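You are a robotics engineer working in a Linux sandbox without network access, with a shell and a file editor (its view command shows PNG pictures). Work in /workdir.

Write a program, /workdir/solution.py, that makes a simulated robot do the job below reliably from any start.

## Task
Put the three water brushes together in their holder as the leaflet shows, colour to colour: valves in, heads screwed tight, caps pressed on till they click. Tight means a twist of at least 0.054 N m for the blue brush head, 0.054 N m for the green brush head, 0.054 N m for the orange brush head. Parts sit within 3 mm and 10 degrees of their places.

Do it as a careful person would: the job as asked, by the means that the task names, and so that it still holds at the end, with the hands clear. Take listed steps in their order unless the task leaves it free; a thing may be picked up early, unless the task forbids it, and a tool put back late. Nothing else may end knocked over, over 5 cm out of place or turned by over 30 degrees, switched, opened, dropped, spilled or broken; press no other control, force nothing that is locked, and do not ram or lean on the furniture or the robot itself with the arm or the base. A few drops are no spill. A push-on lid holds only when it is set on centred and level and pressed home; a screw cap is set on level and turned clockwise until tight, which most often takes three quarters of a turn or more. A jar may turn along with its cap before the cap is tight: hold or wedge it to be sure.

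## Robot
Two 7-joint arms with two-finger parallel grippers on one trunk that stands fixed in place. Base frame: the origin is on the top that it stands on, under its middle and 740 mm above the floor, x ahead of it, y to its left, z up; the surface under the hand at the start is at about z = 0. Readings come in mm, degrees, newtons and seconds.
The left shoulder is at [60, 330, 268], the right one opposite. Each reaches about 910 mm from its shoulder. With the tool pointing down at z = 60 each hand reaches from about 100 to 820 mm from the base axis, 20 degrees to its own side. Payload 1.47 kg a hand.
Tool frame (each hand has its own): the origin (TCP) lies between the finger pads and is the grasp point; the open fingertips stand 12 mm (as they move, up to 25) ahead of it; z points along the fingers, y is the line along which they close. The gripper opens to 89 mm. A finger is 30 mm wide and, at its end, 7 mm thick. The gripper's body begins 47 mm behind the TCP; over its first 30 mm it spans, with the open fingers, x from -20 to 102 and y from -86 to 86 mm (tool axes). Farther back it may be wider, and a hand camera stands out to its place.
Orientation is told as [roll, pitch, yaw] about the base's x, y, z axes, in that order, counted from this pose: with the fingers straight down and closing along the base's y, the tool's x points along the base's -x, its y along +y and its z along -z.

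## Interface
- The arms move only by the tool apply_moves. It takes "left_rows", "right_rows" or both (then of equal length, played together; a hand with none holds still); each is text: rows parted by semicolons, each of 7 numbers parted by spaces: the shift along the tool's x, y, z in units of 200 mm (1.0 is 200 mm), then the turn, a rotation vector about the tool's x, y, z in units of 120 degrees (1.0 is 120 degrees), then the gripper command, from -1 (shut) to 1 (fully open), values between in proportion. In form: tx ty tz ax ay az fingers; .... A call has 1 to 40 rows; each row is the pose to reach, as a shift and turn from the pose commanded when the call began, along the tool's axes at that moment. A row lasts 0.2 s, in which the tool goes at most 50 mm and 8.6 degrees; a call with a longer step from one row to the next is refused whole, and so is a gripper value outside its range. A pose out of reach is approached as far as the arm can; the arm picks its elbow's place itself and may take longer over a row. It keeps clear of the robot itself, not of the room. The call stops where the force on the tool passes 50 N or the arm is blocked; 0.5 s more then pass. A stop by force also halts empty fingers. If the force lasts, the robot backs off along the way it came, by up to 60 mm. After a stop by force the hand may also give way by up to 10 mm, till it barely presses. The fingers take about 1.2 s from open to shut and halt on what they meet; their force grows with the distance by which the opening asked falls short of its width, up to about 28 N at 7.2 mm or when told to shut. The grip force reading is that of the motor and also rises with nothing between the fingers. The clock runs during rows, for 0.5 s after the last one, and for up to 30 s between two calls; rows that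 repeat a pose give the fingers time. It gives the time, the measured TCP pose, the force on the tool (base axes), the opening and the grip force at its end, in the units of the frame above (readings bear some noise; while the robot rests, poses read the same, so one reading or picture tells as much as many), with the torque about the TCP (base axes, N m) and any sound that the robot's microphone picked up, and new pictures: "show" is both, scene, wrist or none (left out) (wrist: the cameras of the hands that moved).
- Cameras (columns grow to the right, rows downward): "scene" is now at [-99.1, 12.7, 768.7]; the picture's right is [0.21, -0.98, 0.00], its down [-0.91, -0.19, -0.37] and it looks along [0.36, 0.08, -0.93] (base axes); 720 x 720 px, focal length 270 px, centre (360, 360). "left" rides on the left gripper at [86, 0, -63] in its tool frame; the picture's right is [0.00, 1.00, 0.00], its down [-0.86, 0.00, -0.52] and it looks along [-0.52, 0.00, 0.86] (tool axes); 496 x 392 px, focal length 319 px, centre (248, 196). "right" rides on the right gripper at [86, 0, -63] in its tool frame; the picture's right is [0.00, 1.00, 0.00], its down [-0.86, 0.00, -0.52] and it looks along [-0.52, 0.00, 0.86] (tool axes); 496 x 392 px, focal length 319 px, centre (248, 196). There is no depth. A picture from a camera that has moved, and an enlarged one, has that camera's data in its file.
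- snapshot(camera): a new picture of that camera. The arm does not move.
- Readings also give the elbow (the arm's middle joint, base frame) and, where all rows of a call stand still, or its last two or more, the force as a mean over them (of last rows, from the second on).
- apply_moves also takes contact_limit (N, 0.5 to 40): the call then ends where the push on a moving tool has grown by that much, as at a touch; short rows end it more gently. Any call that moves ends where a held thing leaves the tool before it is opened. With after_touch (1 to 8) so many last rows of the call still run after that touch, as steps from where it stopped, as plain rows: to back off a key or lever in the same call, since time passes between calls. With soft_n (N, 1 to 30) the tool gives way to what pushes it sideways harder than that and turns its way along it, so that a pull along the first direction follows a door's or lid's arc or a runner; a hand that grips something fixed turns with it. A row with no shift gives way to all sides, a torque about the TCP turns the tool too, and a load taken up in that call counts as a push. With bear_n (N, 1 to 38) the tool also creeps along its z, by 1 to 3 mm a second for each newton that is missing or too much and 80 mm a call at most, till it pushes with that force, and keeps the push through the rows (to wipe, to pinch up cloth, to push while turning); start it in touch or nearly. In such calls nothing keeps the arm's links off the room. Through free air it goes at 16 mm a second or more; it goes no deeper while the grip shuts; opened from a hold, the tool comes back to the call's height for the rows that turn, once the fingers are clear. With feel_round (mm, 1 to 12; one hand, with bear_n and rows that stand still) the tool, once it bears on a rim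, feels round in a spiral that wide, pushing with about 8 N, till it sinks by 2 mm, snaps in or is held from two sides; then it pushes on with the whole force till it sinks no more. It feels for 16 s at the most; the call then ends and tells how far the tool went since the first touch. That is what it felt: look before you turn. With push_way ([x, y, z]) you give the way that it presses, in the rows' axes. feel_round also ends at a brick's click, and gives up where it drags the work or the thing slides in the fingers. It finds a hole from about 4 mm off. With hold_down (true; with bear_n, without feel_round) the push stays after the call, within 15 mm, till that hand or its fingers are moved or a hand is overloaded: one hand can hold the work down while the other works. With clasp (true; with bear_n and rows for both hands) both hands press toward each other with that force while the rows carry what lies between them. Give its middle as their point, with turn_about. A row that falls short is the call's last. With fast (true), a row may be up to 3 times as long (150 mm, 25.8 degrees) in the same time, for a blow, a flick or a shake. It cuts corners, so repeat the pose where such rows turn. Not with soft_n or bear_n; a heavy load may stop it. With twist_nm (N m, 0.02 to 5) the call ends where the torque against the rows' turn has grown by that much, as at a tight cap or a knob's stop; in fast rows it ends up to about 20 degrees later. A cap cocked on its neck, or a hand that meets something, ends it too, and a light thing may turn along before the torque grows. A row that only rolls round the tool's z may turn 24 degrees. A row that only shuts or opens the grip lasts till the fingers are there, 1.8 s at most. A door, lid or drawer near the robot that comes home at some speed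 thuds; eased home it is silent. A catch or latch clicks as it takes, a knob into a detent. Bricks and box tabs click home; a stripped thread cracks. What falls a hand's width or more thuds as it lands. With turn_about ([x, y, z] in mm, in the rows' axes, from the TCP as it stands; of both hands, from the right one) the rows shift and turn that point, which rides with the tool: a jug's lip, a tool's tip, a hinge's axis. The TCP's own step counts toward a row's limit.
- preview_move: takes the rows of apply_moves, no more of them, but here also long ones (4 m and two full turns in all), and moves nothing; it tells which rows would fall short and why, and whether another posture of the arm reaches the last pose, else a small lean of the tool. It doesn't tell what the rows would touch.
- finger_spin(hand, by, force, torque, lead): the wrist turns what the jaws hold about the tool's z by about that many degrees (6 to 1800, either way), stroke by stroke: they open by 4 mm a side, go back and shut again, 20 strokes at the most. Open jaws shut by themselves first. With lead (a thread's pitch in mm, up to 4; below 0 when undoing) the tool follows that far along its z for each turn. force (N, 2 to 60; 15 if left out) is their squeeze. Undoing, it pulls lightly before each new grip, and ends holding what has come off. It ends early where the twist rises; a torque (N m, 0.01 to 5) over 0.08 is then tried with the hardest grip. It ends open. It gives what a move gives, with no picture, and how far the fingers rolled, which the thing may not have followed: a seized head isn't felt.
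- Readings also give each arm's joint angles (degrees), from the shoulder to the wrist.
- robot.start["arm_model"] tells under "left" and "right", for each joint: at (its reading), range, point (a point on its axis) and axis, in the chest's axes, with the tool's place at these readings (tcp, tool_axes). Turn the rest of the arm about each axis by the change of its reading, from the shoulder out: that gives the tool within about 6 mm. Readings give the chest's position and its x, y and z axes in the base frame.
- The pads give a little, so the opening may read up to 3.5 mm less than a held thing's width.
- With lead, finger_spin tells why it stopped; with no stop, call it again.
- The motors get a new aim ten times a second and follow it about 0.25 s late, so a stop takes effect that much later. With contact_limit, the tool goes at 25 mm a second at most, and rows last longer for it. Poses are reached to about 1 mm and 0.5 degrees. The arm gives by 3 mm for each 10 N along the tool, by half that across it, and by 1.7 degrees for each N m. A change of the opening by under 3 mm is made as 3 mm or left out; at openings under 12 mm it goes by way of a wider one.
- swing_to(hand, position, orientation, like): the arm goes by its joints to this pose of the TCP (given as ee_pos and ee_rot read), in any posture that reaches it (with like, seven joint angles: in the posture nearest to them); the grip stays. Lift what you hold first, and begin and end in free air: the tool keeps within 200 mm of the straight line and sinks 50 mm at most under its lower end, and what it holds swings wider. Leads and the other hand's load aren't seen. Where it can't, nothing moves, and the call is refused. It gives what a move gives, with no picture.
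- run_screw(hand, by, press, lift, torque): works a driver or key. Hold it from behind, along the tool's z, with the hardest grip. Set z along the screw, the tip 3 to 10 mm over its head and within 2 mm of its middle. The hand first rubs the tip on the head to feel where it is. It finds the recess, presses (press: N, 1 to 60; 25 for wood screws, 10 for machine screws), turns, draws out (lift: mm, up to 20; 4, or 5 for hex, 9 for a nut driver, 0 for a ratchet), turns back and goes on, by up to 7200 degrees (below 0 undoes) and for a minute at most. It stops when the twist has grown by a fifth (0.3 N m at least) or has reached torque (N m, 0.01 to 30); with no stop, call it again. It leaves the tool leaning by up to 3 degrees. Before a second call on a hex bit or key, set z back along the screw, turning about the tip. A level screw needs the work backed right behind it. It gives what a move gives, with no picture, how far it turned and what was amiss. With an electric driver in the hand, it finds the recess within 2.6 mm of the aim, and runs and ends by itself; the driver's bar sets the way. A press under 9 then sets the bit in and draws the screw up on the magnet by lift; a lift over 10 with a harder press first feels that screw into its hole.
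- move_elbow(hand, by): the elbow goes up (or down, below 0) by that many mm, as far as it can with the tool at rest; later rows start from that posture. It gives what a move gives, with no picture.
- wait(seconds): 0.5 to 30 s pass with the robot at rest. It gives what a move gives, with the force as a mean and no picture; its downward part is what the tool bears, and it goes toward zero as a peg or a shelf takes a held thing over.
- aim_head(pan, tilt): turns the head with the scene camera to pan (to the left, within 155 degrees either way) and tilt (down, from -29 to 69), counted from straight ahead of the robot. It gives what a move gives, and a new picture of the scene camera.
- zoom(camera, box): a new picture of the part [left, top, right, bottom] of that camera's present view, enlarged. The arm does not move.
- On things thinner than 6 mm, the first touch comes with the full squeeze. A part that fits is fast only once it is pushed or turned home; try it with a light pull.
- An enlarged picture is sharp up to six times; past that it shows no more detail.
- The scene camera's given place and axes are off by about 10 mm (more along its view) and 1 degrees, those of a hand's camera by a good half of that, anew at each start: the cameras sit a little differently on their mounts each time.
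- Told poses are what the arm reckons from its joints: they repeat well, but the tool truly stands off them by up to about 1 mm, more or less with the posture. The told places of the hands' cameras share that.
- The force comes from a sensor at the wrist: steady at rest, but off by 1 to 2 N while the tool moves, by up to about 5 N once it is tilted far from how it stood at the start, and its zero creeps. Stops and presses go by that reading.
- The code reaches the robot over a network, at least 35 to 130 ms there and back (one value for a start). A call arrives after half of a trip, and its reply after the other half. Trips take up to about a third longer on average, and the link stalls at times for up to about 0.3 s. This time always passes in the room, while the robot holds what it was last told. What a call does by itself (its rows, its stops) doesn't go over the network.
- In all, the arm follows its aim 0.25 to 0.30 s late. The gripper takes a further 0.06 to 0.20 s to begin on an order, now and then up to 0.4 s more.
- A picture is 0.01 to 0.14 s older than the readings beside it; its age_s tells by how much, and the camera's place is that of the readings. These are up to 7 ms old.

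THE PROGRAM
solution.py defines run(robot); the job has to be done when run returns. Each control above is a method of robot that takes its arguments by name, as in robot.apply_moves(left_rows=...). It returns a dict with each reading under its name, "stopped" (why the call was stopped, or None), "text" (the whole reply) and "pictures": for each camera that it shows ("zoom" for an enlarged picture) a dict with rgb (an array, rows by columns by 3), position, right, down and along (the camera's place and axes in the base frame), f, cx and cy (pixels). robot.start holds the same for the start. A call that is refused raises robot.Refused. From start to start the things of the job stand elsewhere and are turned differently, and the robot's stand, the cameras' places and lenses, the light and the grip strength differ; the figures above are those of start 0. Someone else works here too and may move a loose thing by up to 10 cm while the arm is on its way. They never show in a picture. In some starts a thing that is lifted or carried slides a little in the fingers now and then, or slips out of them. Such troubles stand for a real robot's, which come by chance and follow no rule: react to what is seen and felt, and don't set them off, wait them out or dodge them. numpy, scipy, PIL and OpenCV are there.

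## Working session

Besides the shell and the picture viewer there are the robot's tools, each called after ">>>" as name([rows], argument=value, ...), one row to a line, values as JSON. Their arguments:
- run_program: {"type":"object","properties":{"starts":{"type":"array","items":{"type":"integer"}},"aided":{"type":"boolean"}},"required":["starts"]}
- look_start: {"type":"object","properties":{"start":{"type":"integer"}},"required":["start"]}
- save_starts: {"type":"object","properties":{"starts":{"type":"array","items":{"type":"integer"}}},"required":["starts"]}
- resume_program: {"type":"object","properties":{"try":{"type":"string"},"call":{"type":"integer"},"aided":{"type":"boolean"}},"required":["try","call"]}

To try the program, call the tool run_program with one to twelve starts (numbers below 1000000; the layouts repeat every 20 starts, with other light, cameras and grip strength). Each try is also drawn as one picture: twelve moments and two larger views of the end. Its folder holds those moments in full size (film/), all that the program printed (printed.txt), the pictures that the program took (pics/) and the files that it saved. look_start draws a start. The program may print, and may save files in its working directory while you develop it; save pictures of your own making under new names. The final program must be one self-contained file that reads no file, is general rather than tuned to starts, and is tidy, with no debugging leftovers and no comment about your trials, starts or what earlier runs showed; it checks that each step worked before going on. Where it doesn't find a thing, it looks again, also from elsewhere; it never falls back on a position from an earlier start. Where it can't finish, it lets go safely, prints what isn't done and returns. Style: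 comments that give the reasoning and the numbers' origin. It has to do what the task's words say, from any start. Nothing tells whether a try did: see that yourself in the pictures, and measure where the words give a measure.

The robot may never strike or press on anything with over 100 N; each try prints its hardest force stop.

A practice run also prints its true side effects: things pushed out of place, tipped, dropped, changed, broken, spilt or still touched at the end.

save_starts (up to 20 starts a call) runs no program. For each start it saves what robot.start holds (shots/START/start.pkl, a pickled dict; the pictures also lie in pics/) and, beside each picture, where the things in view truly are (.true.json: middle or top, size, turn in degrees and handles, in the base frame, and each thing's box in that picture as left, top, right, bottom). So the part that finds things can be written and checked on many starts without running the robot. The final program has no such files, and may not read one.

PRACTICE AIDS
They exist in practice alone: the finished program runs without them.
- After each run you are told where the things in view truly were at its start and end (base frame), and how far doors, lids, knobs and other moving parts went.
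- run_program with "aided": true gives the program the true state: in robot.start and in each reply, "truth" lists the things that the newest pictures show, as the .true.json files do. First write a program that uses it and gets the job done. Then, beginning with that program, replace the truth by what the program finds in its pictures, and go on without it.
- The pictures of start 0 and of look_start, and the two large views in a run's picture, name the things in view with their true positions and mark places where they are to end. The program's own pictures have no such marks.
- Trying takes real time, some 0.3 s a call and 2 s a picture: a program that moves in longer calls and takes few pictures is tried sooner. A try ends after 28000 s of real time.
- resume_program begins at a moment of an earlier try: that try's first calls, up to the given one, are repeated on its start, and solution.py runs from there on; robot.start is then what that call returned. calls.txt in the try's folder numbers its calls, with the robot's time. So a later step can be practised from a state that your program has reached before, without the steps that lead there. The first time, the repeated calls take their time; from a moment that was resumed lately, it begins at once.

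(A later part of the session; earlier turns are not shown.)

```bash
cd /workdir; ls; wc -l src/* dev/*
```

```text
__pycache__
build.sh
dev
pics
runs
shots
solution.py
src
start0
   15 src/a_head.py
   65 src/b_geom.py
  125 src/c_arm.py
   60 src/d_world.py
   77 src/e_shapes.py
  223 src/f_picture.py
  136 src/g_see.py
  195 src/h_hand.py
   76 dev/ba.py
   43 dev/data.py
   11 dev/e1.py
   24 dev/e2.py
   17 dev/e3.py
   25 dev/e4.py
   21 dev/e5.py
   10 dev/e6.py
    5 dev/e7.py
   27 dev/e8.py
   51 dev/fing.py
   57 dev/harness.py
   31 dev/kin.py
   85 dev/lib0.py
   13 dev/mont.py
   20 dev/ortho.py
   21 dev/s1.py
   12 dev/sheet.py
    9 dev/show.py
   15 dev/t1.py
    4 dev/t2.py
   32 dev/t3.py
   27 dev/t4.py
 1532 total
```

```bash
cd /workdir; cat src/a_head.py src/b_geom.py src/c_arm.py src/d_world.py src/e_shapes.py
```

```text
"""Put three water brushes together in their holder: barrels, valves, heads, caps.

The hand cameras map the table and find the parts. Each part is looked at again just before it is
gripped and once more in the fingers, is set in by feel, and is checked before the next one is begun.
Lengths are in mm and angles in degrees (joint angles in radians); a pose is a 4 x 4 matrix.
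"""
import copy
import functools
import itertools

import cv2
import numpy as np
from scipy import ndimage
from scipy.spatial.transform import Rotation


# ---------------------------------------------------------------------------------------------------
# Geometry
# ---------------------------------------------------------------------------------------------------

UP = np.array([0.0, 0.0, 1.0])
TOOL_DOWN = np.diag([-1.0, 1.0, -1.0])  # the tool's axes at roll = pitch = yaw = 0


class Setback(Exception):
    """A step did not work, but may work if it is tried afresh."""


def unit(v):
    v = np.asarray(v, float)
    return v / np.linalg.norm(v, axis=-1, keepdims=True)


def pose(axes=np.eye(3), origin=(0, 0, 0)):
    result = np.eye(4)
    result[:3, :3], result[:3, 3] = axes, origin
    return result


def shift(x=0.0, y=0.0, z=0.0):
    return pose(origin=(x, y, z))


def turn(x=0.0, y=0.0, z=0.0):
    """The pose that turns by this rotation vector."""
    return pose(Rotation.from_rotvec([x, y, z], degrees=True).as_matrix())


def frame(origin, z, x):
    """The pose with this z axis whose x axis comes nearest to x."""
    y = unit(np.cross(z, x))
    return pose(np.column_stack([np.cross(y, unit(z)), y, unit(z)]), origin)


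def inverse(a):
    return np.linalg.inv(a)


def carry(a, points):
    """The points of frame a (or of a stack of frames), told in the frame that a is told in."""
    return np.asarray(points, float) @ np.swapaxes(a[..., :3, :3], -1, -2) + a[..., None, :3, 3]


def rotation_vector(a):
    return Rotation.from_matrix(a[:3, :3]).as_rotvec(degrees=True)


def heading(degrees):
    return np.array([np.cos(np.radians(degrees)), np.sin(np.radians(degrees)), 0.0])


def tilt_of(a):
    """How far the z axis of a pose leans from straight up."""
    return np.degrees(np.arccos(np.clip(a[2, 2], -1, 1)))


def corner_distance(excess):
    """Signed distance from a box or a cylinder, given how far the points lie beyond each of its faces."""
    return np.linalg.norm(np.maximum(excess, 0), axis=-1) + np.minimum(excess.max(-1), 0)


# ---------------------------------------------------------------------------------------------------
# The robot's shape and kinematics
# ---------------------------------------------------------------------------------------------------

FULL_OPENING = 89.0
PAD_HALF_WIDTH, PAD_LENGTH, PAD_CORNER = 15.5, 40.0, 3.0  # measured in pictures of the fingers
CAMERA_MOUNT = frame((86, 0, -63), (-0.5171, 0, 0.8559), (0, 1, 0))  # in the tool frame, as specified


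def fingertip(opening):
    """How far the fingertips stand ahead of the TCP: they swing on 55 mm links from 12 (open) to 25."""
    return np.sqrt(55 ** 2 - (opening / 2 - 8.95) ** 2) - 30.04


def gripper_balls(opening):
    """The gripper as rows of (x, y, z, radius) in the tool frame, measured in pictures of it.

    The fingers are drawn tightly, since they have to pass between things; the rest has 3 to 5 mm to spare.
    """
    y, tip = opening / 2, fingertip(opening)
    finger = [(x, y + 3.5, tip - 3.5, 3.5) for x in np.linspace(-12, 12, 7)]
    finger += [(x, y + 3.5, tip - z, 3.5) for x in (-12, 12) for z in np.linspace(8, 36.5, 7)]
    finger += [(x, y + 8, tip - z, 5.5) for x in (-3.5, 3.5) for z in (14, 22, 30, 38)]
    finger += [(0, v, z, 11) for v, z in np.linspace((y + 8, tip - 46), (47 + 0.35 * opening, -49), 4)]
    body = [(0, v, z, 30) for v in (-28, 0, 28) for z in (-73, -100)]
    body += [(0, v, z, 42) for v in (-14, 14) for z in (-132, -165)]
    body += [(-42, 0, -95, 24), (-42, 0, -113, 24), (55, 0, -100, 24), (86, 0, -78, 23), (92, 0, -90, 23)]
    return np.vstack([finger, np.multiply(finger, (1, -1, 1, 1)), body])


def thinned(balls):
    """Every large ball and every fourth small one: enough where centimetres are kept free."""
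    return balls[(balls[:, 3] > 6) | (np.arange(len(balls)) % 4 == 0)]


def carry_balls(a, balls):
    centres = carry(a, balls[:, :3])
    return np.concatenate([centres, np.broadcast_to(balls[:, 3:], centres.shape[:-1] + (1,))], -1)


def gap_between(a, b):
    """The least gap between two sets of balls, for each entry of a stack."""
    apart = np.linalg.norm(a[..., :, None, :3] - b[..., None, :, :3], axis=-1)
    return (apart - a[..., :, None, 3] - b[..., None, :, 3]).min((-1, -2))


class Arm:
    """Kinematics of one arm from the robot's own model; every method works on a stack of postures."""

    def __init__(self, start, name):
        model = start["arm_model"][name]
        chest = pose(np.transpose(start["chest axes"]), start["chest position"])
        self.zero, self.limits = np.radians(model["at"]), np.radians(model["range"])
        self.points = carry(chest, model["point"])
        self.axes = unit(np.array(model["axis"]) @ chest[:3, :3].T)
        self.tool = chest @ frame(model["tcp"], model["tool_axes"][2], model["tool_axes"][0])
        self.shoulder = self.points[0]

    def forward(self, q):
        """The tool's pose, and a point on each joint's axis with that axis."""
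        rot, move = np.tile(np.eye(3), (len(q), 1, 1)), np.zeros((len(q), 3))
        points, axes = [], []
        for point, axis, angle in zip(self.points, self.axes, (q - self.zero).T[:, :, None, None]):
            points.append(rot @ point + move)
            axes.append(rot @ axis)
            k = np.cross(np.eye(3), axis)
            rot = rot @ (np.eye(3) + np.sin(angle) * k + (1 - np.cos(angle)) * (k @ k))
            move = points[-1] - rot @ point
        chain = np.tile(np.eye(4), (len(q), 1, 1))
        chain[:, :3, :3], chain[:, :3, 3] = rot, move
        return chain @ self.tool, np.stack(points, 1), np.stack(axes, 1)

    def solve(self, goal, q, rounds=40):
        """Damped least squares from the postures q to a pose: the postures, and which of them reach it."""
        lever = 200.0  # a radian of turn counts like this many mm
        for _ in range(rounds):
            tool, points, axes = self.forward(q)
            twist = np.cross(tool[:, :3, :3], goal[..., :3, :3], axis=-2).sum(-1) / 2
            error = np.hstack([(goal[..., :3, 3] - tool[:, :3, 3]) / lever, twist])
            jac = np.concatenate([np.cross(axes, tool[:, None, :3, 3] - points) / lever, axes], 2)
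            normal = jac.transpose(0, 2, 1) @ jac + 1e-3 * np.eye(6)
            step = (jac @ np.linalg.solve(normal, error[..., None]))[..., 0]
            step /= np.maximum(1, np.abs(step).max(1, keepdims=True) / 0.4)
            q = np.clip(q + step, *self.limits.T)
        miss = np.abs(tool - goal)[:, :3] * (lever, lever, lever, 1)
        return q, miss.max((1, 2)) < 1.0

    def seeds(self, goal):
        """Elbow-up postures that face the goal, with the elbow swung out and the wrist rolled by steps."""
        way = goal[:3, 3] - 200 * goal[:3, 2] - self.shoulder
        facing = np.degrees(np.arctan2(way[1], way[0])) * self.axes[0, 2]
        return np.radians([(facing - swing, -20, swing, 115, 0, 75, roll)
                           for swing in (-70, -35, 0, 35, 70) for roll in (-130, 0, 130)])

    def strain(self, q):
        """How awkward postures are; infinite within 8 degrees of a limit, where the arm leaves its path."""
        room = np.degrees(np.minimum(q - self.limits[:, 0], self.limits[:, 1] - q))
        cost = (np.maximum(0, 1 - room / 30) ** 2).sum(1) * 4
        cost += np.maximum(0, 1 - np.abs(q[:, 5]) / 0.6) ** 2 * 3  # the wrist is singular when straight
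        cost += np.maximum(0, 1 - q[:, 3] / 0.8) ** 2 * 6  # and so is the elbow
        cost += 0.3 * q[:, 2] ** 2 + 0.15 * q[:, 4] ** 2
        return np.where(room.min(1) < 8, np.inf, cost)

    def balls(self, q):
        """The tool's pose and the links as balls: the pedestal and upper arm, and the forearm and wrist.

        The joint housings stand out sideways; they are drawn on both sides, which leaves some to spare.
        """
        tool, points, axes = self.forward(q)
        shoulder, bend, elbow, wrist = points[:, 1], points[:, 2], points[:, 3], points[:, 5]
        forearm = wrist + 190 * unit(axes[:, 4] * ((elbow - wrist) * axes[:, 4]).sum(1, keepdims=True))
        knuckle = tool[:, :3, 3] - 247 * tool[:, :3, 2]
        upper = [(shoulder * (1, 1, 0) + z * UP, 66) for z in (0, 60, 120, 180)]
        upper += [(shoulder + (bend - shoulder) * t + side * (1 - t) * axes[:, 1], 60)
                  for t in (0, 0.25, 0.5, 0.75) for side in (-40, 40)] + [(bend, 58)]
        lower = [(elbow + (forearm - elbow) * t + side * (1 - t) * axes[:, 3], 54)
                 for t in (0, 0.35, 0.7) for side in (-50, 50)]
        lower += [(forearm + (wrist - forearm) * t + side * t * axes[:, 5], 47)
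                  for t in (0, 0.33, 0.67, 1) for side in (-35, 35)]
        lower += [(knuckle + z * tool[:, :3, 2], 44) for z in (-5, 40)]
        upper, lower = (np.stack([np.column_stack([c, np.full(len(q), r)]) for c, r in links], 1)
                        for links in (upper, lower))
        return tool, upper, lower


# ---------------------------------------------------------------------------------------------------
# What is in the way
# ---------------------------------------------------------------------------------------------------

MAP_CORNER, MAP_CELL, MAP_SHAPE = np.array([-20.0, -400.0]), 2.0, (380, 520)


class World:
    """The obstacles, as signed distances."""

    def __init__(self):
        # Till the table is mapped the hands stay at the height at which they start, above all on it.
        self.floor, self.walls, self.clutter = 270.0, np.array([600.0, 470.0]), None
        # Boxes are (pose, half sizes). The head's mast stands between the arms: foot, foot plate and pole.
        self.boxes = {"foot": (shift(), (48, 48, 75)), "plate": (shift(-15, 0, 88), (85, 30, 22)),
                      "pole": (shift(-45), (75, 38, 900))}
        self.pedestals, self.parts, self.holder = [], [], None

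    def box_distance(self, points):
        return np.min([corner_distance(np.abs((points - place[:3, 3]) @ place[:3, :3]) - half)
                       for place, half in self.boxes.values()], 0)

    def part_distance(self, points, without=None):
        return np.min([np.full(points.shape[:-1], np.inf)] + [
            part.distance(points) for part in self.parts if part is not without and part.pose is not None], 0)

    def pedestal_distance(self, points):
        return np.min([np.linalg.norm(points[..., :2] - p[:2], axis=-1) for p in self.pedestals], 0) - 64

    def distance(self, points, without=None):
        gaps = [points[..., 2] - self.floor, (self.walls - points[..., :2]).min(-1),
                self.box_distance(points), self.part_distance(points, without)]
        if self.clutter is not None:
            # What is not known more exactly is taken to be as bad as the leaflet's easel on top of the
            # palette: 40 mm straight up from its outline, then rising at 68 degrees to 280 mm.
            cells = np.moveaxis((points[..., :2] - MAP_CORNER) / MAP_CELL, -1, 0)
            side = ndimage.map_coordinates(self.clutter, cells, order=1, mode="nearest") - 3
            height = points[..., 2]
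            gaps.append(np.max([side, 0.927 * side + 0.375 * (height - 40), height - 280], 0))
        return np.min(gaps, 0)

    def clearance(self, balls, without=None):
        return (self.distance(balls[..., :3], without) - balls[..., 3]).min(-1)

    def hidden(self, points, picture):
        """Which of these points the robot, a tall box or a standing barrel hides in a picture."""
        eye = picture.camera[:3, 3]
        hidden = picture.robot_mask[tuple(np.clip(picture.project(points), 0, picture.size - 1)
                                          .round().astype(int).T[::-1])] > 0
        boxes = [box for name, box in self.boxes.items() if name in ("foot", "plate", "pole", "holder", "board")]
        boxes += [(part.pose @ shift(z=part.shape.length / 2), (11, 11, part.shape.length / 2))
                  for part in self.parts if part.seated]
        ends = points + 2 * unit(eye - points)  # a point on a box's own face is not hidden by it
        for place, half in boxes:
            first, way = (eye - place[:3, 3]) @ place[:3, :3], (ends - eye) @ place[:3, :3] + 1e-9
            crossings = np.stack([(-np.array(half) - first) / way, (half - first) / way])
            hidden |= np.maximum(crossings.min(0).max(-1), 0) < np.minimum(crossings.max(0).min(-1), 1)
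        return hidden


# ---------------------------------------------------------------------------------------------------
# The things of the job (sizes measured in enlarged pictures)
# ---------------------------------------------------------------------------------------------------

COLOURS = ("orange", "green", "blue")  # the sockets in the order of the holder's y axis
HOLDER_HALF, SOCKET_PITCH, SOCKET_DEPTH = np.array([25.5, 87.5, 19.75]), 58.0, 32.0
BOARD_HALF, PEG_PITCH, PEG_TOP = np.array([75.0, 80.0, 7.0]), 52.0, 23.0


def ring(radius, z, sides=32):
    """The corners of a regular polygon; a square's radius is taken to its faces."""
    angles = (np.arange(sides) + 0.5) * 2 * np.pi / sides
    radius = radius / np.cos(np.pi / sides) if sides == 4 else radius
    return np.column_stack([radius * np.cos(angles), radius * np.sin(angles), np.full(sides, z)])


def box_corners(half):
    return np.array(list(itertools.product((-1, 1), repeat=3))) * half


class Shape:
    """A part, with z along its axis from the end that goes in first, as convex pieces of one colour each.

    A piece is (colour, number of sides, [(z, radius), ...]). A mark is a flat disc on top: (colour, z, radius).
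    """

    def __init__(self, pieces, grip, mark=None, droop=0.0):
        self.profiles = [np.array(profile, float) for _, _, profile in pieces]
        self.pieces = [(colour, np.vstack([ring(r, z, sides) for z, r in profile]))
                       for colour, sides, profile in pieces]
        self.mark = mark and (mark[0], ring(mark[2], mark[1]))
        self.colour, self.square = pieces[0][0], pieces[0][1] == 4
        self.grip = grip  # the stretch of the axis over which the part has its full, even width
        self.droop = droop  # how far the axis dips when the part lies on the table
        self.length = max(p[:, 0].max() for p in self.profiles)
        self.radius = max(p[:, 1].max() for p in self.profiles)
        self.outline = np.vstack(sorted(self.profiles, key=lambda p: p[0, 0]))
        self.balls = np.array([(0, 0, z, self.radius_at(z)) for z in np.linspace(4, self.length - 4, 9)])

    def radius_at(self, z):
        return np.interp(z, *self.outline.T)


def shape_of(kind, colour):
    if kind == "barrel":
        return Shape([("pale " + colour, 4, [(0, 7.5), (85, 7.5)]),
                      ("pale " + colour, 32, [(85, 6), (97, 6)])], grip=(0, 85))
    if kind == "valve":
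        return Shape([("black", 32, [(9, 6), (17, 6), (18, 5)]), ("black", 32, [(0, 2.5), (1, 3), (9, 3)])],
                     grip=(9, 18), mark=("white", 18, 2.5), droop=-18)
    if kind == "head":
        return Shape([("deep " + colour, 32, [(0, 10), (17, 10)]),
                      ("deep " + colour, 32, [(17, 8), (25, 8), (40, 3.5)]),
                      ("white", 32, [(40, 2.5), (55, 1)])], grip=(0, 17), droop=8)
    return Shape([("pale " + colour, 32, [(0, 10.2), (43, 10.2), (45, 8.4)])], grip=(0, 43))


class Part:
    def __init__(self, kind, colour):
        self.kind, self.colour, self.shape = kind, colour, shape_of(kind, colour)
        self.pose = None  # None while it is not known where it is
        self.seated = False

    def __str__(self):
        return f"valve of the {self.colour} brush" if self.kind == "valve" else f"{self.colour} {self.kind}"

    @property
    def middle(self):
        return carry(self.pose, [(0, 0, self.shape.length / 2)])[0]

    def distance(self, points):
        local = (points - self.pose[:3, 3]) @ self.pose[:3, :3]
        z, half = local[..., 2], self.shape.length / 2
        out = np.abs(local[..., :2]).max(-1) if self.shape.square else np.linalg.norm(local[..., :2], axis=-1)
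        return corner_distance(np.stack([out - self.shape.radius_at(z), np.abs(z - half) - half], -1))
```

```bash
cd /workdir; cat src/f_picture.py src/g_see.py
```

```text
# ---------------------------------------------------------------------------------------------------
# Pictures, and fitting a known shape to them
# ---------------------------------------------------------------------------------------------------

# Colours as (log red/green, log blue/green) less the same of the table, which cancels the light's and the
# camera's cast. The holder's and the peg board's wood has the tint of the pale orange parts.
TINTS = {"table": [(0.01, -0.01), (-0.05, 0.06)], "white": [(-0.16, 0.19)],
         "pale orange": [(0.14, -0.15)], "deep orange": [(0.52, -0.5), (0.42, -0.27)],
         "pale green": [(-0.48, -0.06)], "deep green": [(-0.84, -0.35), (-0.7, -0.22)],
         "pale blue": [(-0.38, 0.47)], "deep blue": [(-0.58, 0.77), (-0.46, 0.67)]}


def tint(rgb):
    logs = np.log(rgb + 6)  # the 6 keeps the grain of dark pixels from looking like colour
    return logs[..., ::2] - logs[..., 1:2]


def ramp(value, low, high):
    return np.clip((value - low) / (high - low), 0, 1)


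class Picture:
    def __init__(self, data, hand):
        self.hand, self.rgb = hand, np.asarray(data["rgb"], np.float32)
        self.told = frame(data["position"], data["along"], data["right"])
        self.focal, self.centre = data["f"], np.array([data["cx"], data["cy"]]) - 0.5
        self.size = np.array(self.rgb.shape[1::-1])
        self.opening, self.robot_balls = hand.opening, hand.occluders()

    @property
    def camera(self):
        return self.told @ self.hand.camera_error

    def project(self, points):
        camera = self.camera
        seen = (points - camera[:3, 3]) @ camera[:3, :3]
        return seen[..., :2] / np.maximum(seen[..., 2:], 1) * self.focal + self.centre

    def sample(self, image, pixels):
        pixels = pixels.astype(np.float32)
        return cv2.remap(image, pixels[..., 0], pixels[..., 1], cv2.INTER_LINEAR, borderMode=cv2.BORDER_REPLICATE)

    def inside(self, pixels):
        return ((pixels > 2) & (pixels < self.size - 3)).all(-1)

    def likeness(self):
        """For each colour, how much each pixel looks like it, from 0 to 1."""
        smooth = cv2.GaussianBlur(self.rgb, (0, 0), 0.7 if self.focal < 500 else 1.2)
        tints = tint(smooth) - self.hand.table_tint
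        odds = {name: np.exp(-np.min([np.linalg.norm(tints - t, axis=-1) for t in samples], 0) / 0.035)
                for name, samples in TINTS.items()}
        total = sum(odds.values())
        maps = {name: value / total for name, value in odds.items()}
        light = smooth.max(-1) / np.percentile(smooth.max(-1), 70)
        maps["black"] = ramp(light, 0.5, 0.28) * (maps["white"] + maps["table"] + maps["pale orange"] / 2)
        maps["white"] = maps["white"] * ramp(light, 0.45, 0.75)
        maps["table"] = maps["table"] * ramp(light, 0.2, 0.35)
        maps["finger"] = ramp(smooth.mean(-1), 105, 60)
        return {name: value.astype(np.float32) for name, value in maps.items()}

    def robot_mask(self):
        mask, camera = np.zeros(self.rgb.shape[:2], np.uint8), self.camera
        depths = (self.robot_balls[:, :3] - camera[:3, 3]) @ camera[:3, 2]
        for pixel, radius, depth in zip(self.project(self.robot_balls[:, :3]), self.robot_balls[:, 3], depths):
            if depth > 2 * radius and np.abs(pixel).max() < 2e4:
                cv2.circle(mask, np.round(pixel).astype(int).tolist(), int((radius + 1.5) * self.focal / depth), 1, -1)
        return mask

    def edges(self, pixels, normals, reach, colour):
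        """Search along the outward normals for the place where a colour ends: its offset and how sure it is.

        The colour says which edge is meant; the sharpest change of the raw picture nearby says where it lies.
        """
        pitch = max(0.25, reach / 24)
        steps = np.arange(-reach - 4, reach + 4, pitch)
        lines = pixels[:, None] + normals[:, None] * steps[:, None]
        side = normals[:, None, ::-1] * (1, -1)

        def profile(image, width, order):
            along = np.mean([self.sample(image, lines + k * side) for k in (-1, 0, 1)], 0)
            along = ndimage.gaussian_filter1d(along, width / pitch, axis=1, order=order, mode="nearest")
            return along * (2.5 * width / pitch) ** order  # a step of height 1 gives a slope of about 1

        width = max(1.5, reach / 5)
        ending = np.maximum(-profile(self.likeness[colour], width, 1), 0)
        ending += 0.1 * profile(self.likeness[colour], width, 0)  # an edge against a like colour counts a little
        change = np.linalg.norm(profile(np.sqrt(self.rgb), max(0.7, pitch), 1), axis=-1)
        score = ending ** 0.7 * np.sqrt(change) * (np.abs(steps) <= reach)
        near = np.abs(steps - steps[score.argmax(1), None]) <= max(1, pitch)
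        rows, best = np.arange(len(pixels)), np.clip((change * near).argmax(1), 1, len(steps) - 2)
        a, b, c = (change[rows, best + k] for k in (-1, 0, 1))
        offsets = steps[best] + pitch * np.clip((a - c) / (2 * (a - 2 * b + c) - 1e-9), -1, 1)
        return offsets, ramp(ending[rows, best], 0, 0.3) * ramp(b, 0.1, 0.5)


def silhouette(pieces, place, picture):
    """Points along the outline of a body of convex pieces, with the outward normals in the picture."""
    hulls, result = [], []
    for _, corners in pieces:
        pixels = picture.project(carry(place, corners)).astype(np.float32)
        order = cv2.convexHull(pixels, returnPoints=False)[:, 0]
        hulls.append((corners[np.r_[order, order[0]]], pixels[np.r_[order, order[0]]]))
    for index, (corners, pixels) in enumerate(hulls):
        sides = np.diff(pixels, axis=0) + 1e-6
        run = np.r_[0, np.cumsum(np.linalg.norm(sides, axis=1))]
        count = int(np.clip(run[-1] / 4, 12, 110))
        at = (np.arange(count) + 0.5) * run[-1] / count
        points = np.column_stack([np.interp(at, run, c) for c in corners.T])
        normals = unit(sides[np.searchsorted(run, at) - 1, ::-1] * (1, -1))
        beyond = picture.project(carry(place, points)) + 1.5 * normals
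        free = np.ones(count, bool)
        for other, (_, hull) in enumerate(hulls):
            if other != index:
                outward = np.diff(hull, axis=0)[:, ::-1] * (1, -1)
                free &= (((beyond[:, None] - hull[:-1]) * outward).sum(-1) > 0).any(1)
        result.append((pieces[index][0], points[free], normals[free]))
    return result


class Sighting:
    """The edges that one picture shows near a model's outline, within a reach in mm."""

    def __init__(self, outline, place, picture, reach, hidden=None):
        self.picture = picture
        self.scale = picture.focal / max(np.linalg.norm(place[:3, 3] - picture.camera[:3, 3]), 100)
        found = [np.zeros((0, 8))]
        for colour, points, normals in outline(place, picture):
            pixels = picture.project(carry(place, points))
            keep = picture.inside(pixels)
            if hidden is not None and keep.any():
                keep &= ~hidden(carry(place, points), picture)
            if keep.any():
                offsets, sure = picture.edges(pixels[keep], normals[keep], max(2.0, reach * self.scale), colour)
                found.append(np.column_stack([points[keep], pixels[keep] + offsets[:, None] * normals[keep],
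                                              normals[keep], sure]))
        self.points, self.pixels, self.normals, sure = np.split(np.vstack(found), [3, 5, 7], 1)
        self.sure, self.noise = sure[:, 0], max(0.6, reach * self.scale / 4)

    def misses(self, place):
        return ((self.picture.project(carry(place, self.points)) - self.pixels) * self.normals).sum(1) / self.noise


def nudged(place, change):
    return place @ shift(*change[:3]) @ turn(*change[3:])


def least_misses(misses, sure, change, spread):
    """One robust Gauss-Newton step that also keeps the change within its spread; with the misses left."""
    now = misses(change)
    slopes = np.column_stack([(misses(change + 0.01 * e) - now) / 0.01 for e in np.eye(len(change))])
    step, stiffness = np.zeros(len(change)), np.asarray(spread, float) ** -2
    for _ in range(8):
        # Neighbouring edge points err together, so six of them count as one measurement.
        weights = sure / (1 + (now + slopes @ step) ** 2) / 6
        step = -np.linalg.solve(slopes.T @ (weights[:, None] * slopes) + np.diag(stiffness),
                                slopes.T @ (weights * now) + stiffness * change)
    return change + step, now + slopes @ step


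def fit(outline, start, pictures, spread, reaches, hidden=None):
    """Move a model from its start pose till its outline lies on the edges in the pictures.

    outline(pose, picture) lists (colour, points, normals); spread says how far (mm along, degrees about the
    model's axes) the start may be off; each reach (mm) is one round of searching for the edges.
    Gives the pose, and the share of the outline that lies on an edge.
    """
    change, support = np.zeros(6), 0.0
    for reach in reaches:
        seen = [Sighting(outline, nudged(start, change), picture, reach, hidden) for picture in pictures]
        sure = np.concatenate([s.sure for s in seen])
        if len(sure) < 8:
            return start, 0.0
        change, left = least_misses(lambda c: np.concatenate([s.misses(nudged(start, c)) for s in seen]),
                                    sure, change, spread)
        support = np.mean(sure / (1 + (left / 1.5) ** 4))
    return nudged(start, change), support


def calibrate(hand, pictures, landmarks=(), hidden=None):
    """Find how the camera sits on its mount.

    The open fingers, whose place in the tool frame is known, fix it for things near the hand. Landmarks
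    (outline, pose) that must stand still between the pictures fix its aim for things farther off.
    """
    y, tip = pictures[0].opening / 2, fingertip(pictures[0].opening)
    # The edges that stand against the background: the pad's end, its two long sides, the end's near side.
    edges = [((10, y, tip - 0.56), (-10, y, tip - 0.56), 12), ((-14.8, y, tip - 6), (-14.8, y, tip - 22), 12),
             ((16.1, y + 6.46, tip - 17), (16.1, y + 6.46, tip - 5), 12),
             ((15.1, y + 6, tip - 1.19), (15.1, y + 3, tip - 1.19), 3)]
    lines = [(np.linspace(a, b, n) * (1, side, 1), side) for a, b, n in edges for side in (-1, 1)]

    def fingers(place, picture):
        ways = [side * unit(np.diff(picture.project(p[:2]), axis=0)[0]) for p, side in lines]
        normals = [np.tile((-way[1], way[0]), (len(p), 1)) for way, (p, _) in zip(ways, lines)]
        return [("finger", np.vstack([p for p, _ in lines]), np.vstack(normals))]

    # The fingers stand still in all pictures, while the background averages out.
    still = copy.copy(pictures[0])
    still.rgb, still.told = np.mean([p.rgb for p in pictures], 0), CAMERA_MOUNT
    still.__dict__.pop("likeness", None)
    models = [(fingers, np.eye(4), [still], None)] + [(*mark, pictures, hidden) for mark in landmarks]
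    change = np.zeros(6 * len(models))
    change[:6] = np.r_[hand.camera_error[:3, 3], rotation_vector(hand.camera_error)]

    def places(c):
        hand.camera_error = nudged(np.eye(4), c[:6])
        return [np.eye(4)] + [nudged(place, c[6 * k + 6:6 * k + 12]) for k, (_, place) in enumerate(landmarks)]

    def misses(c):
        return np.concatenate([s.misses(place) for place, some in zip(places(c), seen) for s in some])

    # The mount is specified to about 5 mm and half a degree; landmarks stand level on the table.
    spread = (5, 5, 8, 0.5, 0.5, 0.5) + (5, 5, 1, 0.1, 0.1, 2) * len(landmarks)
    for reach in (4, 3, 2, 1.5, 1, 0.6) if landmarks else (14, 10, 6, 3, 1.5, 0.8, 0.6):
        seen = [[Sighting(outline, place, p, reach if outline is not fingers or not landmarks else 0.6, hide)
                 for p in shown] for place, (outline, _, shown, hide) in zip(places(change), models)]
        sure = np.concatenate([s.sure * (4 if s.picture is still else 1) for some in seen for s in some])
        change, _ = least_misses(misses, sure, change, spread)
    return places(change)[1:]


# ---------------------------------------------------------------------------------------------------
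# Finding things on the table
# ---------------------------------------------------------------------------------------------------

MAP_POINTS = MAP_CORNER + MAP_CELL * np.moveaxis(np.indices(MAP_SHAPE), 0, -1)
# The holder's frame lies in its top, at the middle socket, with the colour patches on the -x side.
PATCHES = [("deep " + colour, box_corners((6.5, 16, 0)) + (-17.5, (k - 1) * SOCKET_PITCH, 0))
           for k, colour in enumerate(COLOURS)]
BOARD = [("pale orange", box_corners(BOARD_HALF))]


def outline_of(pieces, mark=None):
    def outline(place, picture):
        found = silhouette(pieces, place, picture)
        if mark is not None and unit(picture.camera[:3, 3] - carry(place, mark[1])[0]) @ place[:3, 2] > 0.4:
            found += silhouette([mark], place, picture)
        return found
    return outline


def plan_views(pictures, colour, height, world):
    """Each picture's likeness to a colour, laid on a level plane, with where the picture shows that plane."""
    points = np.dstack([MAP_POINTS, np.full(MAP_SHAPE, height)])
    for picture in pictures:
        pixels = picture.project(points)
        shown = picture.inside(pixels)
        shown[shown] = ~world.hidden(points[shown], picture)
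        yield picture.sample(picture.likeness[colour], pixels) * shown, shown


def plan_view(pictures, colour, height, world):
    values, shown = zip(*plan_views(pictures, colour, height, world))
    return (np.sum(values, 0) / (np.sum(shown, 0) + 0.2)).astype(np.float32)


def best_match(pieces, maps, yaws):
    """Where the pieces, seen from above, are most filled with their colours and least surrounded by them.

    Gives each cell's best score, up to 1, and the yaw that has it.
    """
    size = int(max(np.linalg.norm(corners[:, :2], axis=1).max() for _, corners in pieces) / MAP_CELL) + 6
    scores = []
    for yaw in yaws:
        parts = []
        for colour in maps:
            inner = np.zeros((2 * size + 1,) * 2, np.uint8)
            for corners in (corners for name, corners in pieces if name == colour):
                cells = carry(turn(z=yaw), corners)[:, 1::-1] / MAP_CELL + size
                cv2.fillConvexPoly(inner, cv2.convexHull(np.round(cells * 16).astype(np.int32)), 1, shift=4)
            around = cv2.dilate(inner, disc(8)) - cv2.dilate(inner, disc(2))
            parts.append(cv2.filter2D(maps[colour], -1, inner / inner.sum() - around / around.sum()))
        scores.append(np.min(parts, 0))
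    return np.max(scores, 0), np.asarray(yaws)[np.argmax(scores, 0)]


def disc(radius):
    return cv2.getStructuringElement(cv2.MORPH_ELLIPSE, (2 * int(radius / MAP_CELL) + 1,) * 2)


def find_fixture(pieces, height, pictures, world, yaws):
    """The pose of a large thing that stands level, or None."""
    maps = {colour: plan_view(pictures, colour, height, world) for colour, _ in pieces}
    score, yaw = best_match(pieces, maps, yaws)
    cell = np.unravel_index(score.argmax(), MAP_SHAPE)
    start = shift(*MAP_POINTS[cell], height) @ turn(z=yaw[cell])
    place, support = fit(outline_of(pieces), start, pictures, (6, 6, 0.5, 0.1, 0.1, 4), (7, 5, 3, 2), world.hidden)
    return place if score.max() > 0.25 and support > 0.3 else None


def add_holder(world, place):
    world.holder = place
    world.boxes["holder"] = (place @ shift(z=-HOLDER_HALF[2]), HOLDER_HALF)
    for side in (-1, 1):  # the metal tabs by which it is bolted down, and their bolts
        foot = place @ shift(0, side * (HOLDER_HALF[1] + 10), -2 * HOLDER_HALF[2])
        world.boxes[f"tab {side}"], world.boxes[f"bolt {side}"] = (foot, (11, 10, 2.5)), (foot, (4, 4, 6))


def add_board(world, place, pictures):
    """The peg board has a row of holes, a row of thin pegs and a row of thick ones."""
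    def darkness(side):
        holes = carry(place, [(side * PEG_PITCH, k * PEG_PITCH, BOARD_HALF[2]) for k in (-1, 0, 1)])[None]
        return sum((p.sample(p.rgb, p.project(holes)).sum(-1) * p.inside(p.project(holes))).sum() for p in pictures)

    world.boxes["board"] = (place, BOARD_HALF)
    for row, k in itertools.product((0, max((-1, 1), key=darkness)), (-1, 0, 1)):
        peg = place @ shift(row * PEG_PITCH, k * PEG_PITCH, -BOARD_HALF[2])
        world.boxes[f"peg {abs(row)} {k}"] = (peg, (6.5, 6.5, PEG_TOP) if row else (5, 5, PEG_TOP))


def map_table(world, pictures, pedestals):
    """Whatever is neither seen as bare table nor known is clutter, and the table ends at walls."""
    bare = np.any([cv2.blur(value, (3, 3)) > 0.6 for value, _ in plan_views(pictures, "table", 0, world)], 0)
    labels, _ = ndimage.label(cv2.morphologyEx(bare.astype(np.uint8), cv2.MORPH_OPEN, disc(6)))
    bare = labels == np.bincount(labels[labels > 0]).argmax()
    for axis in (0, 1):
        world.walls[axis] = MAP_CORNER[axis] + MAP_CELL * np.flatnonzero(bare.sum(1 - axis) > 15).max()
    points = np.dstack([MAP_POINTS, np.full(MAP_SHAPE, 5.0)])
    known = bare | (world.box_distance(points) < 25)
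    for pedestal in pedestals:
        known |= np.linalg.norm(MAP_POINTS - pedestal[:2], axis=-1) < 90
    clutter = cv2.morphologyEx((~known).astype(np.uint8), cv2.MORPH_OPEN, disc(26))  # drops the loose parts
    clutter = cv2.dilate(clutter, disc(16)).astype(bool) & ~known  # and gives back the corners that it rounded
    world.clutter = MAP_CELL * (ndimage.distance_transform_edt(~clutter) - ndimage.distance_transform_edt(clutter))
    world.floor = 0.0


def lying(shape, middle, yaw):
    """The pose of a part that lies with its middle at this point; a head rests on its base and its tip."""
    axis = heading(yaw) - UP * np.sin(np.radians(shape.droop))
    return frame(middle, axis, UP) @ shift(z=-shape.length / 2)


def candidates(part, pictures, world):
    """Poses where the wide pictures show something of the part's colour and size, the likeliest first."""
    shape, found = part.shape, []
    for ground in (0, 2 * BOARD_HALF[2]):
        if part.kind == "valve":
            model, yaws, height = shift(z=-shape.length / 2), [0], ground + 13
        else:
            model, yaws, height = lying(shape, (0, 0, 0), 0), range(0, 360, 10), ground + shape.radius
        points = np.dstack([MAP_POINTS, np.full(MAP_SHAPE, height)])
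        others = world.part_distance(points, without=part)
        free = (world.clutter > 2) & (world.box_distance(points + 2 * UP) > 0)
        free &= world.pedestal_distance(points) > 0
        view = plan_view(pictures, shape.colour, height, world) * free * (others > 2)
        pieces = [(colour, carry(model, corners)) for colour, corners in shape.pieces]
        score, yaw = best_match(pieces, {shape.colour: view}, yaws)
        score *= free * (others > 4) * (ground == 0 or world.box_distance(points - ground * UP) < 10)
        for _ in range(4):
            cell = np.unravel_index(score.argmax(), MAP_SHAPE)
            middle = shift(*MAP_POINTS[cell], ground + (9 if part.kind == "valve" else shape.radius))
            found.append((score[cell], middle @ turn(z=yaw[cell]) @ model))
            score[np.linalg.norm(MAP_POINTS - MAP_POINTS[cell], axis=-1) < 18] = 0
    return sorted((entry for entry in found if entry[0] > 0.08), key=lambda entry: -entry[0])
```

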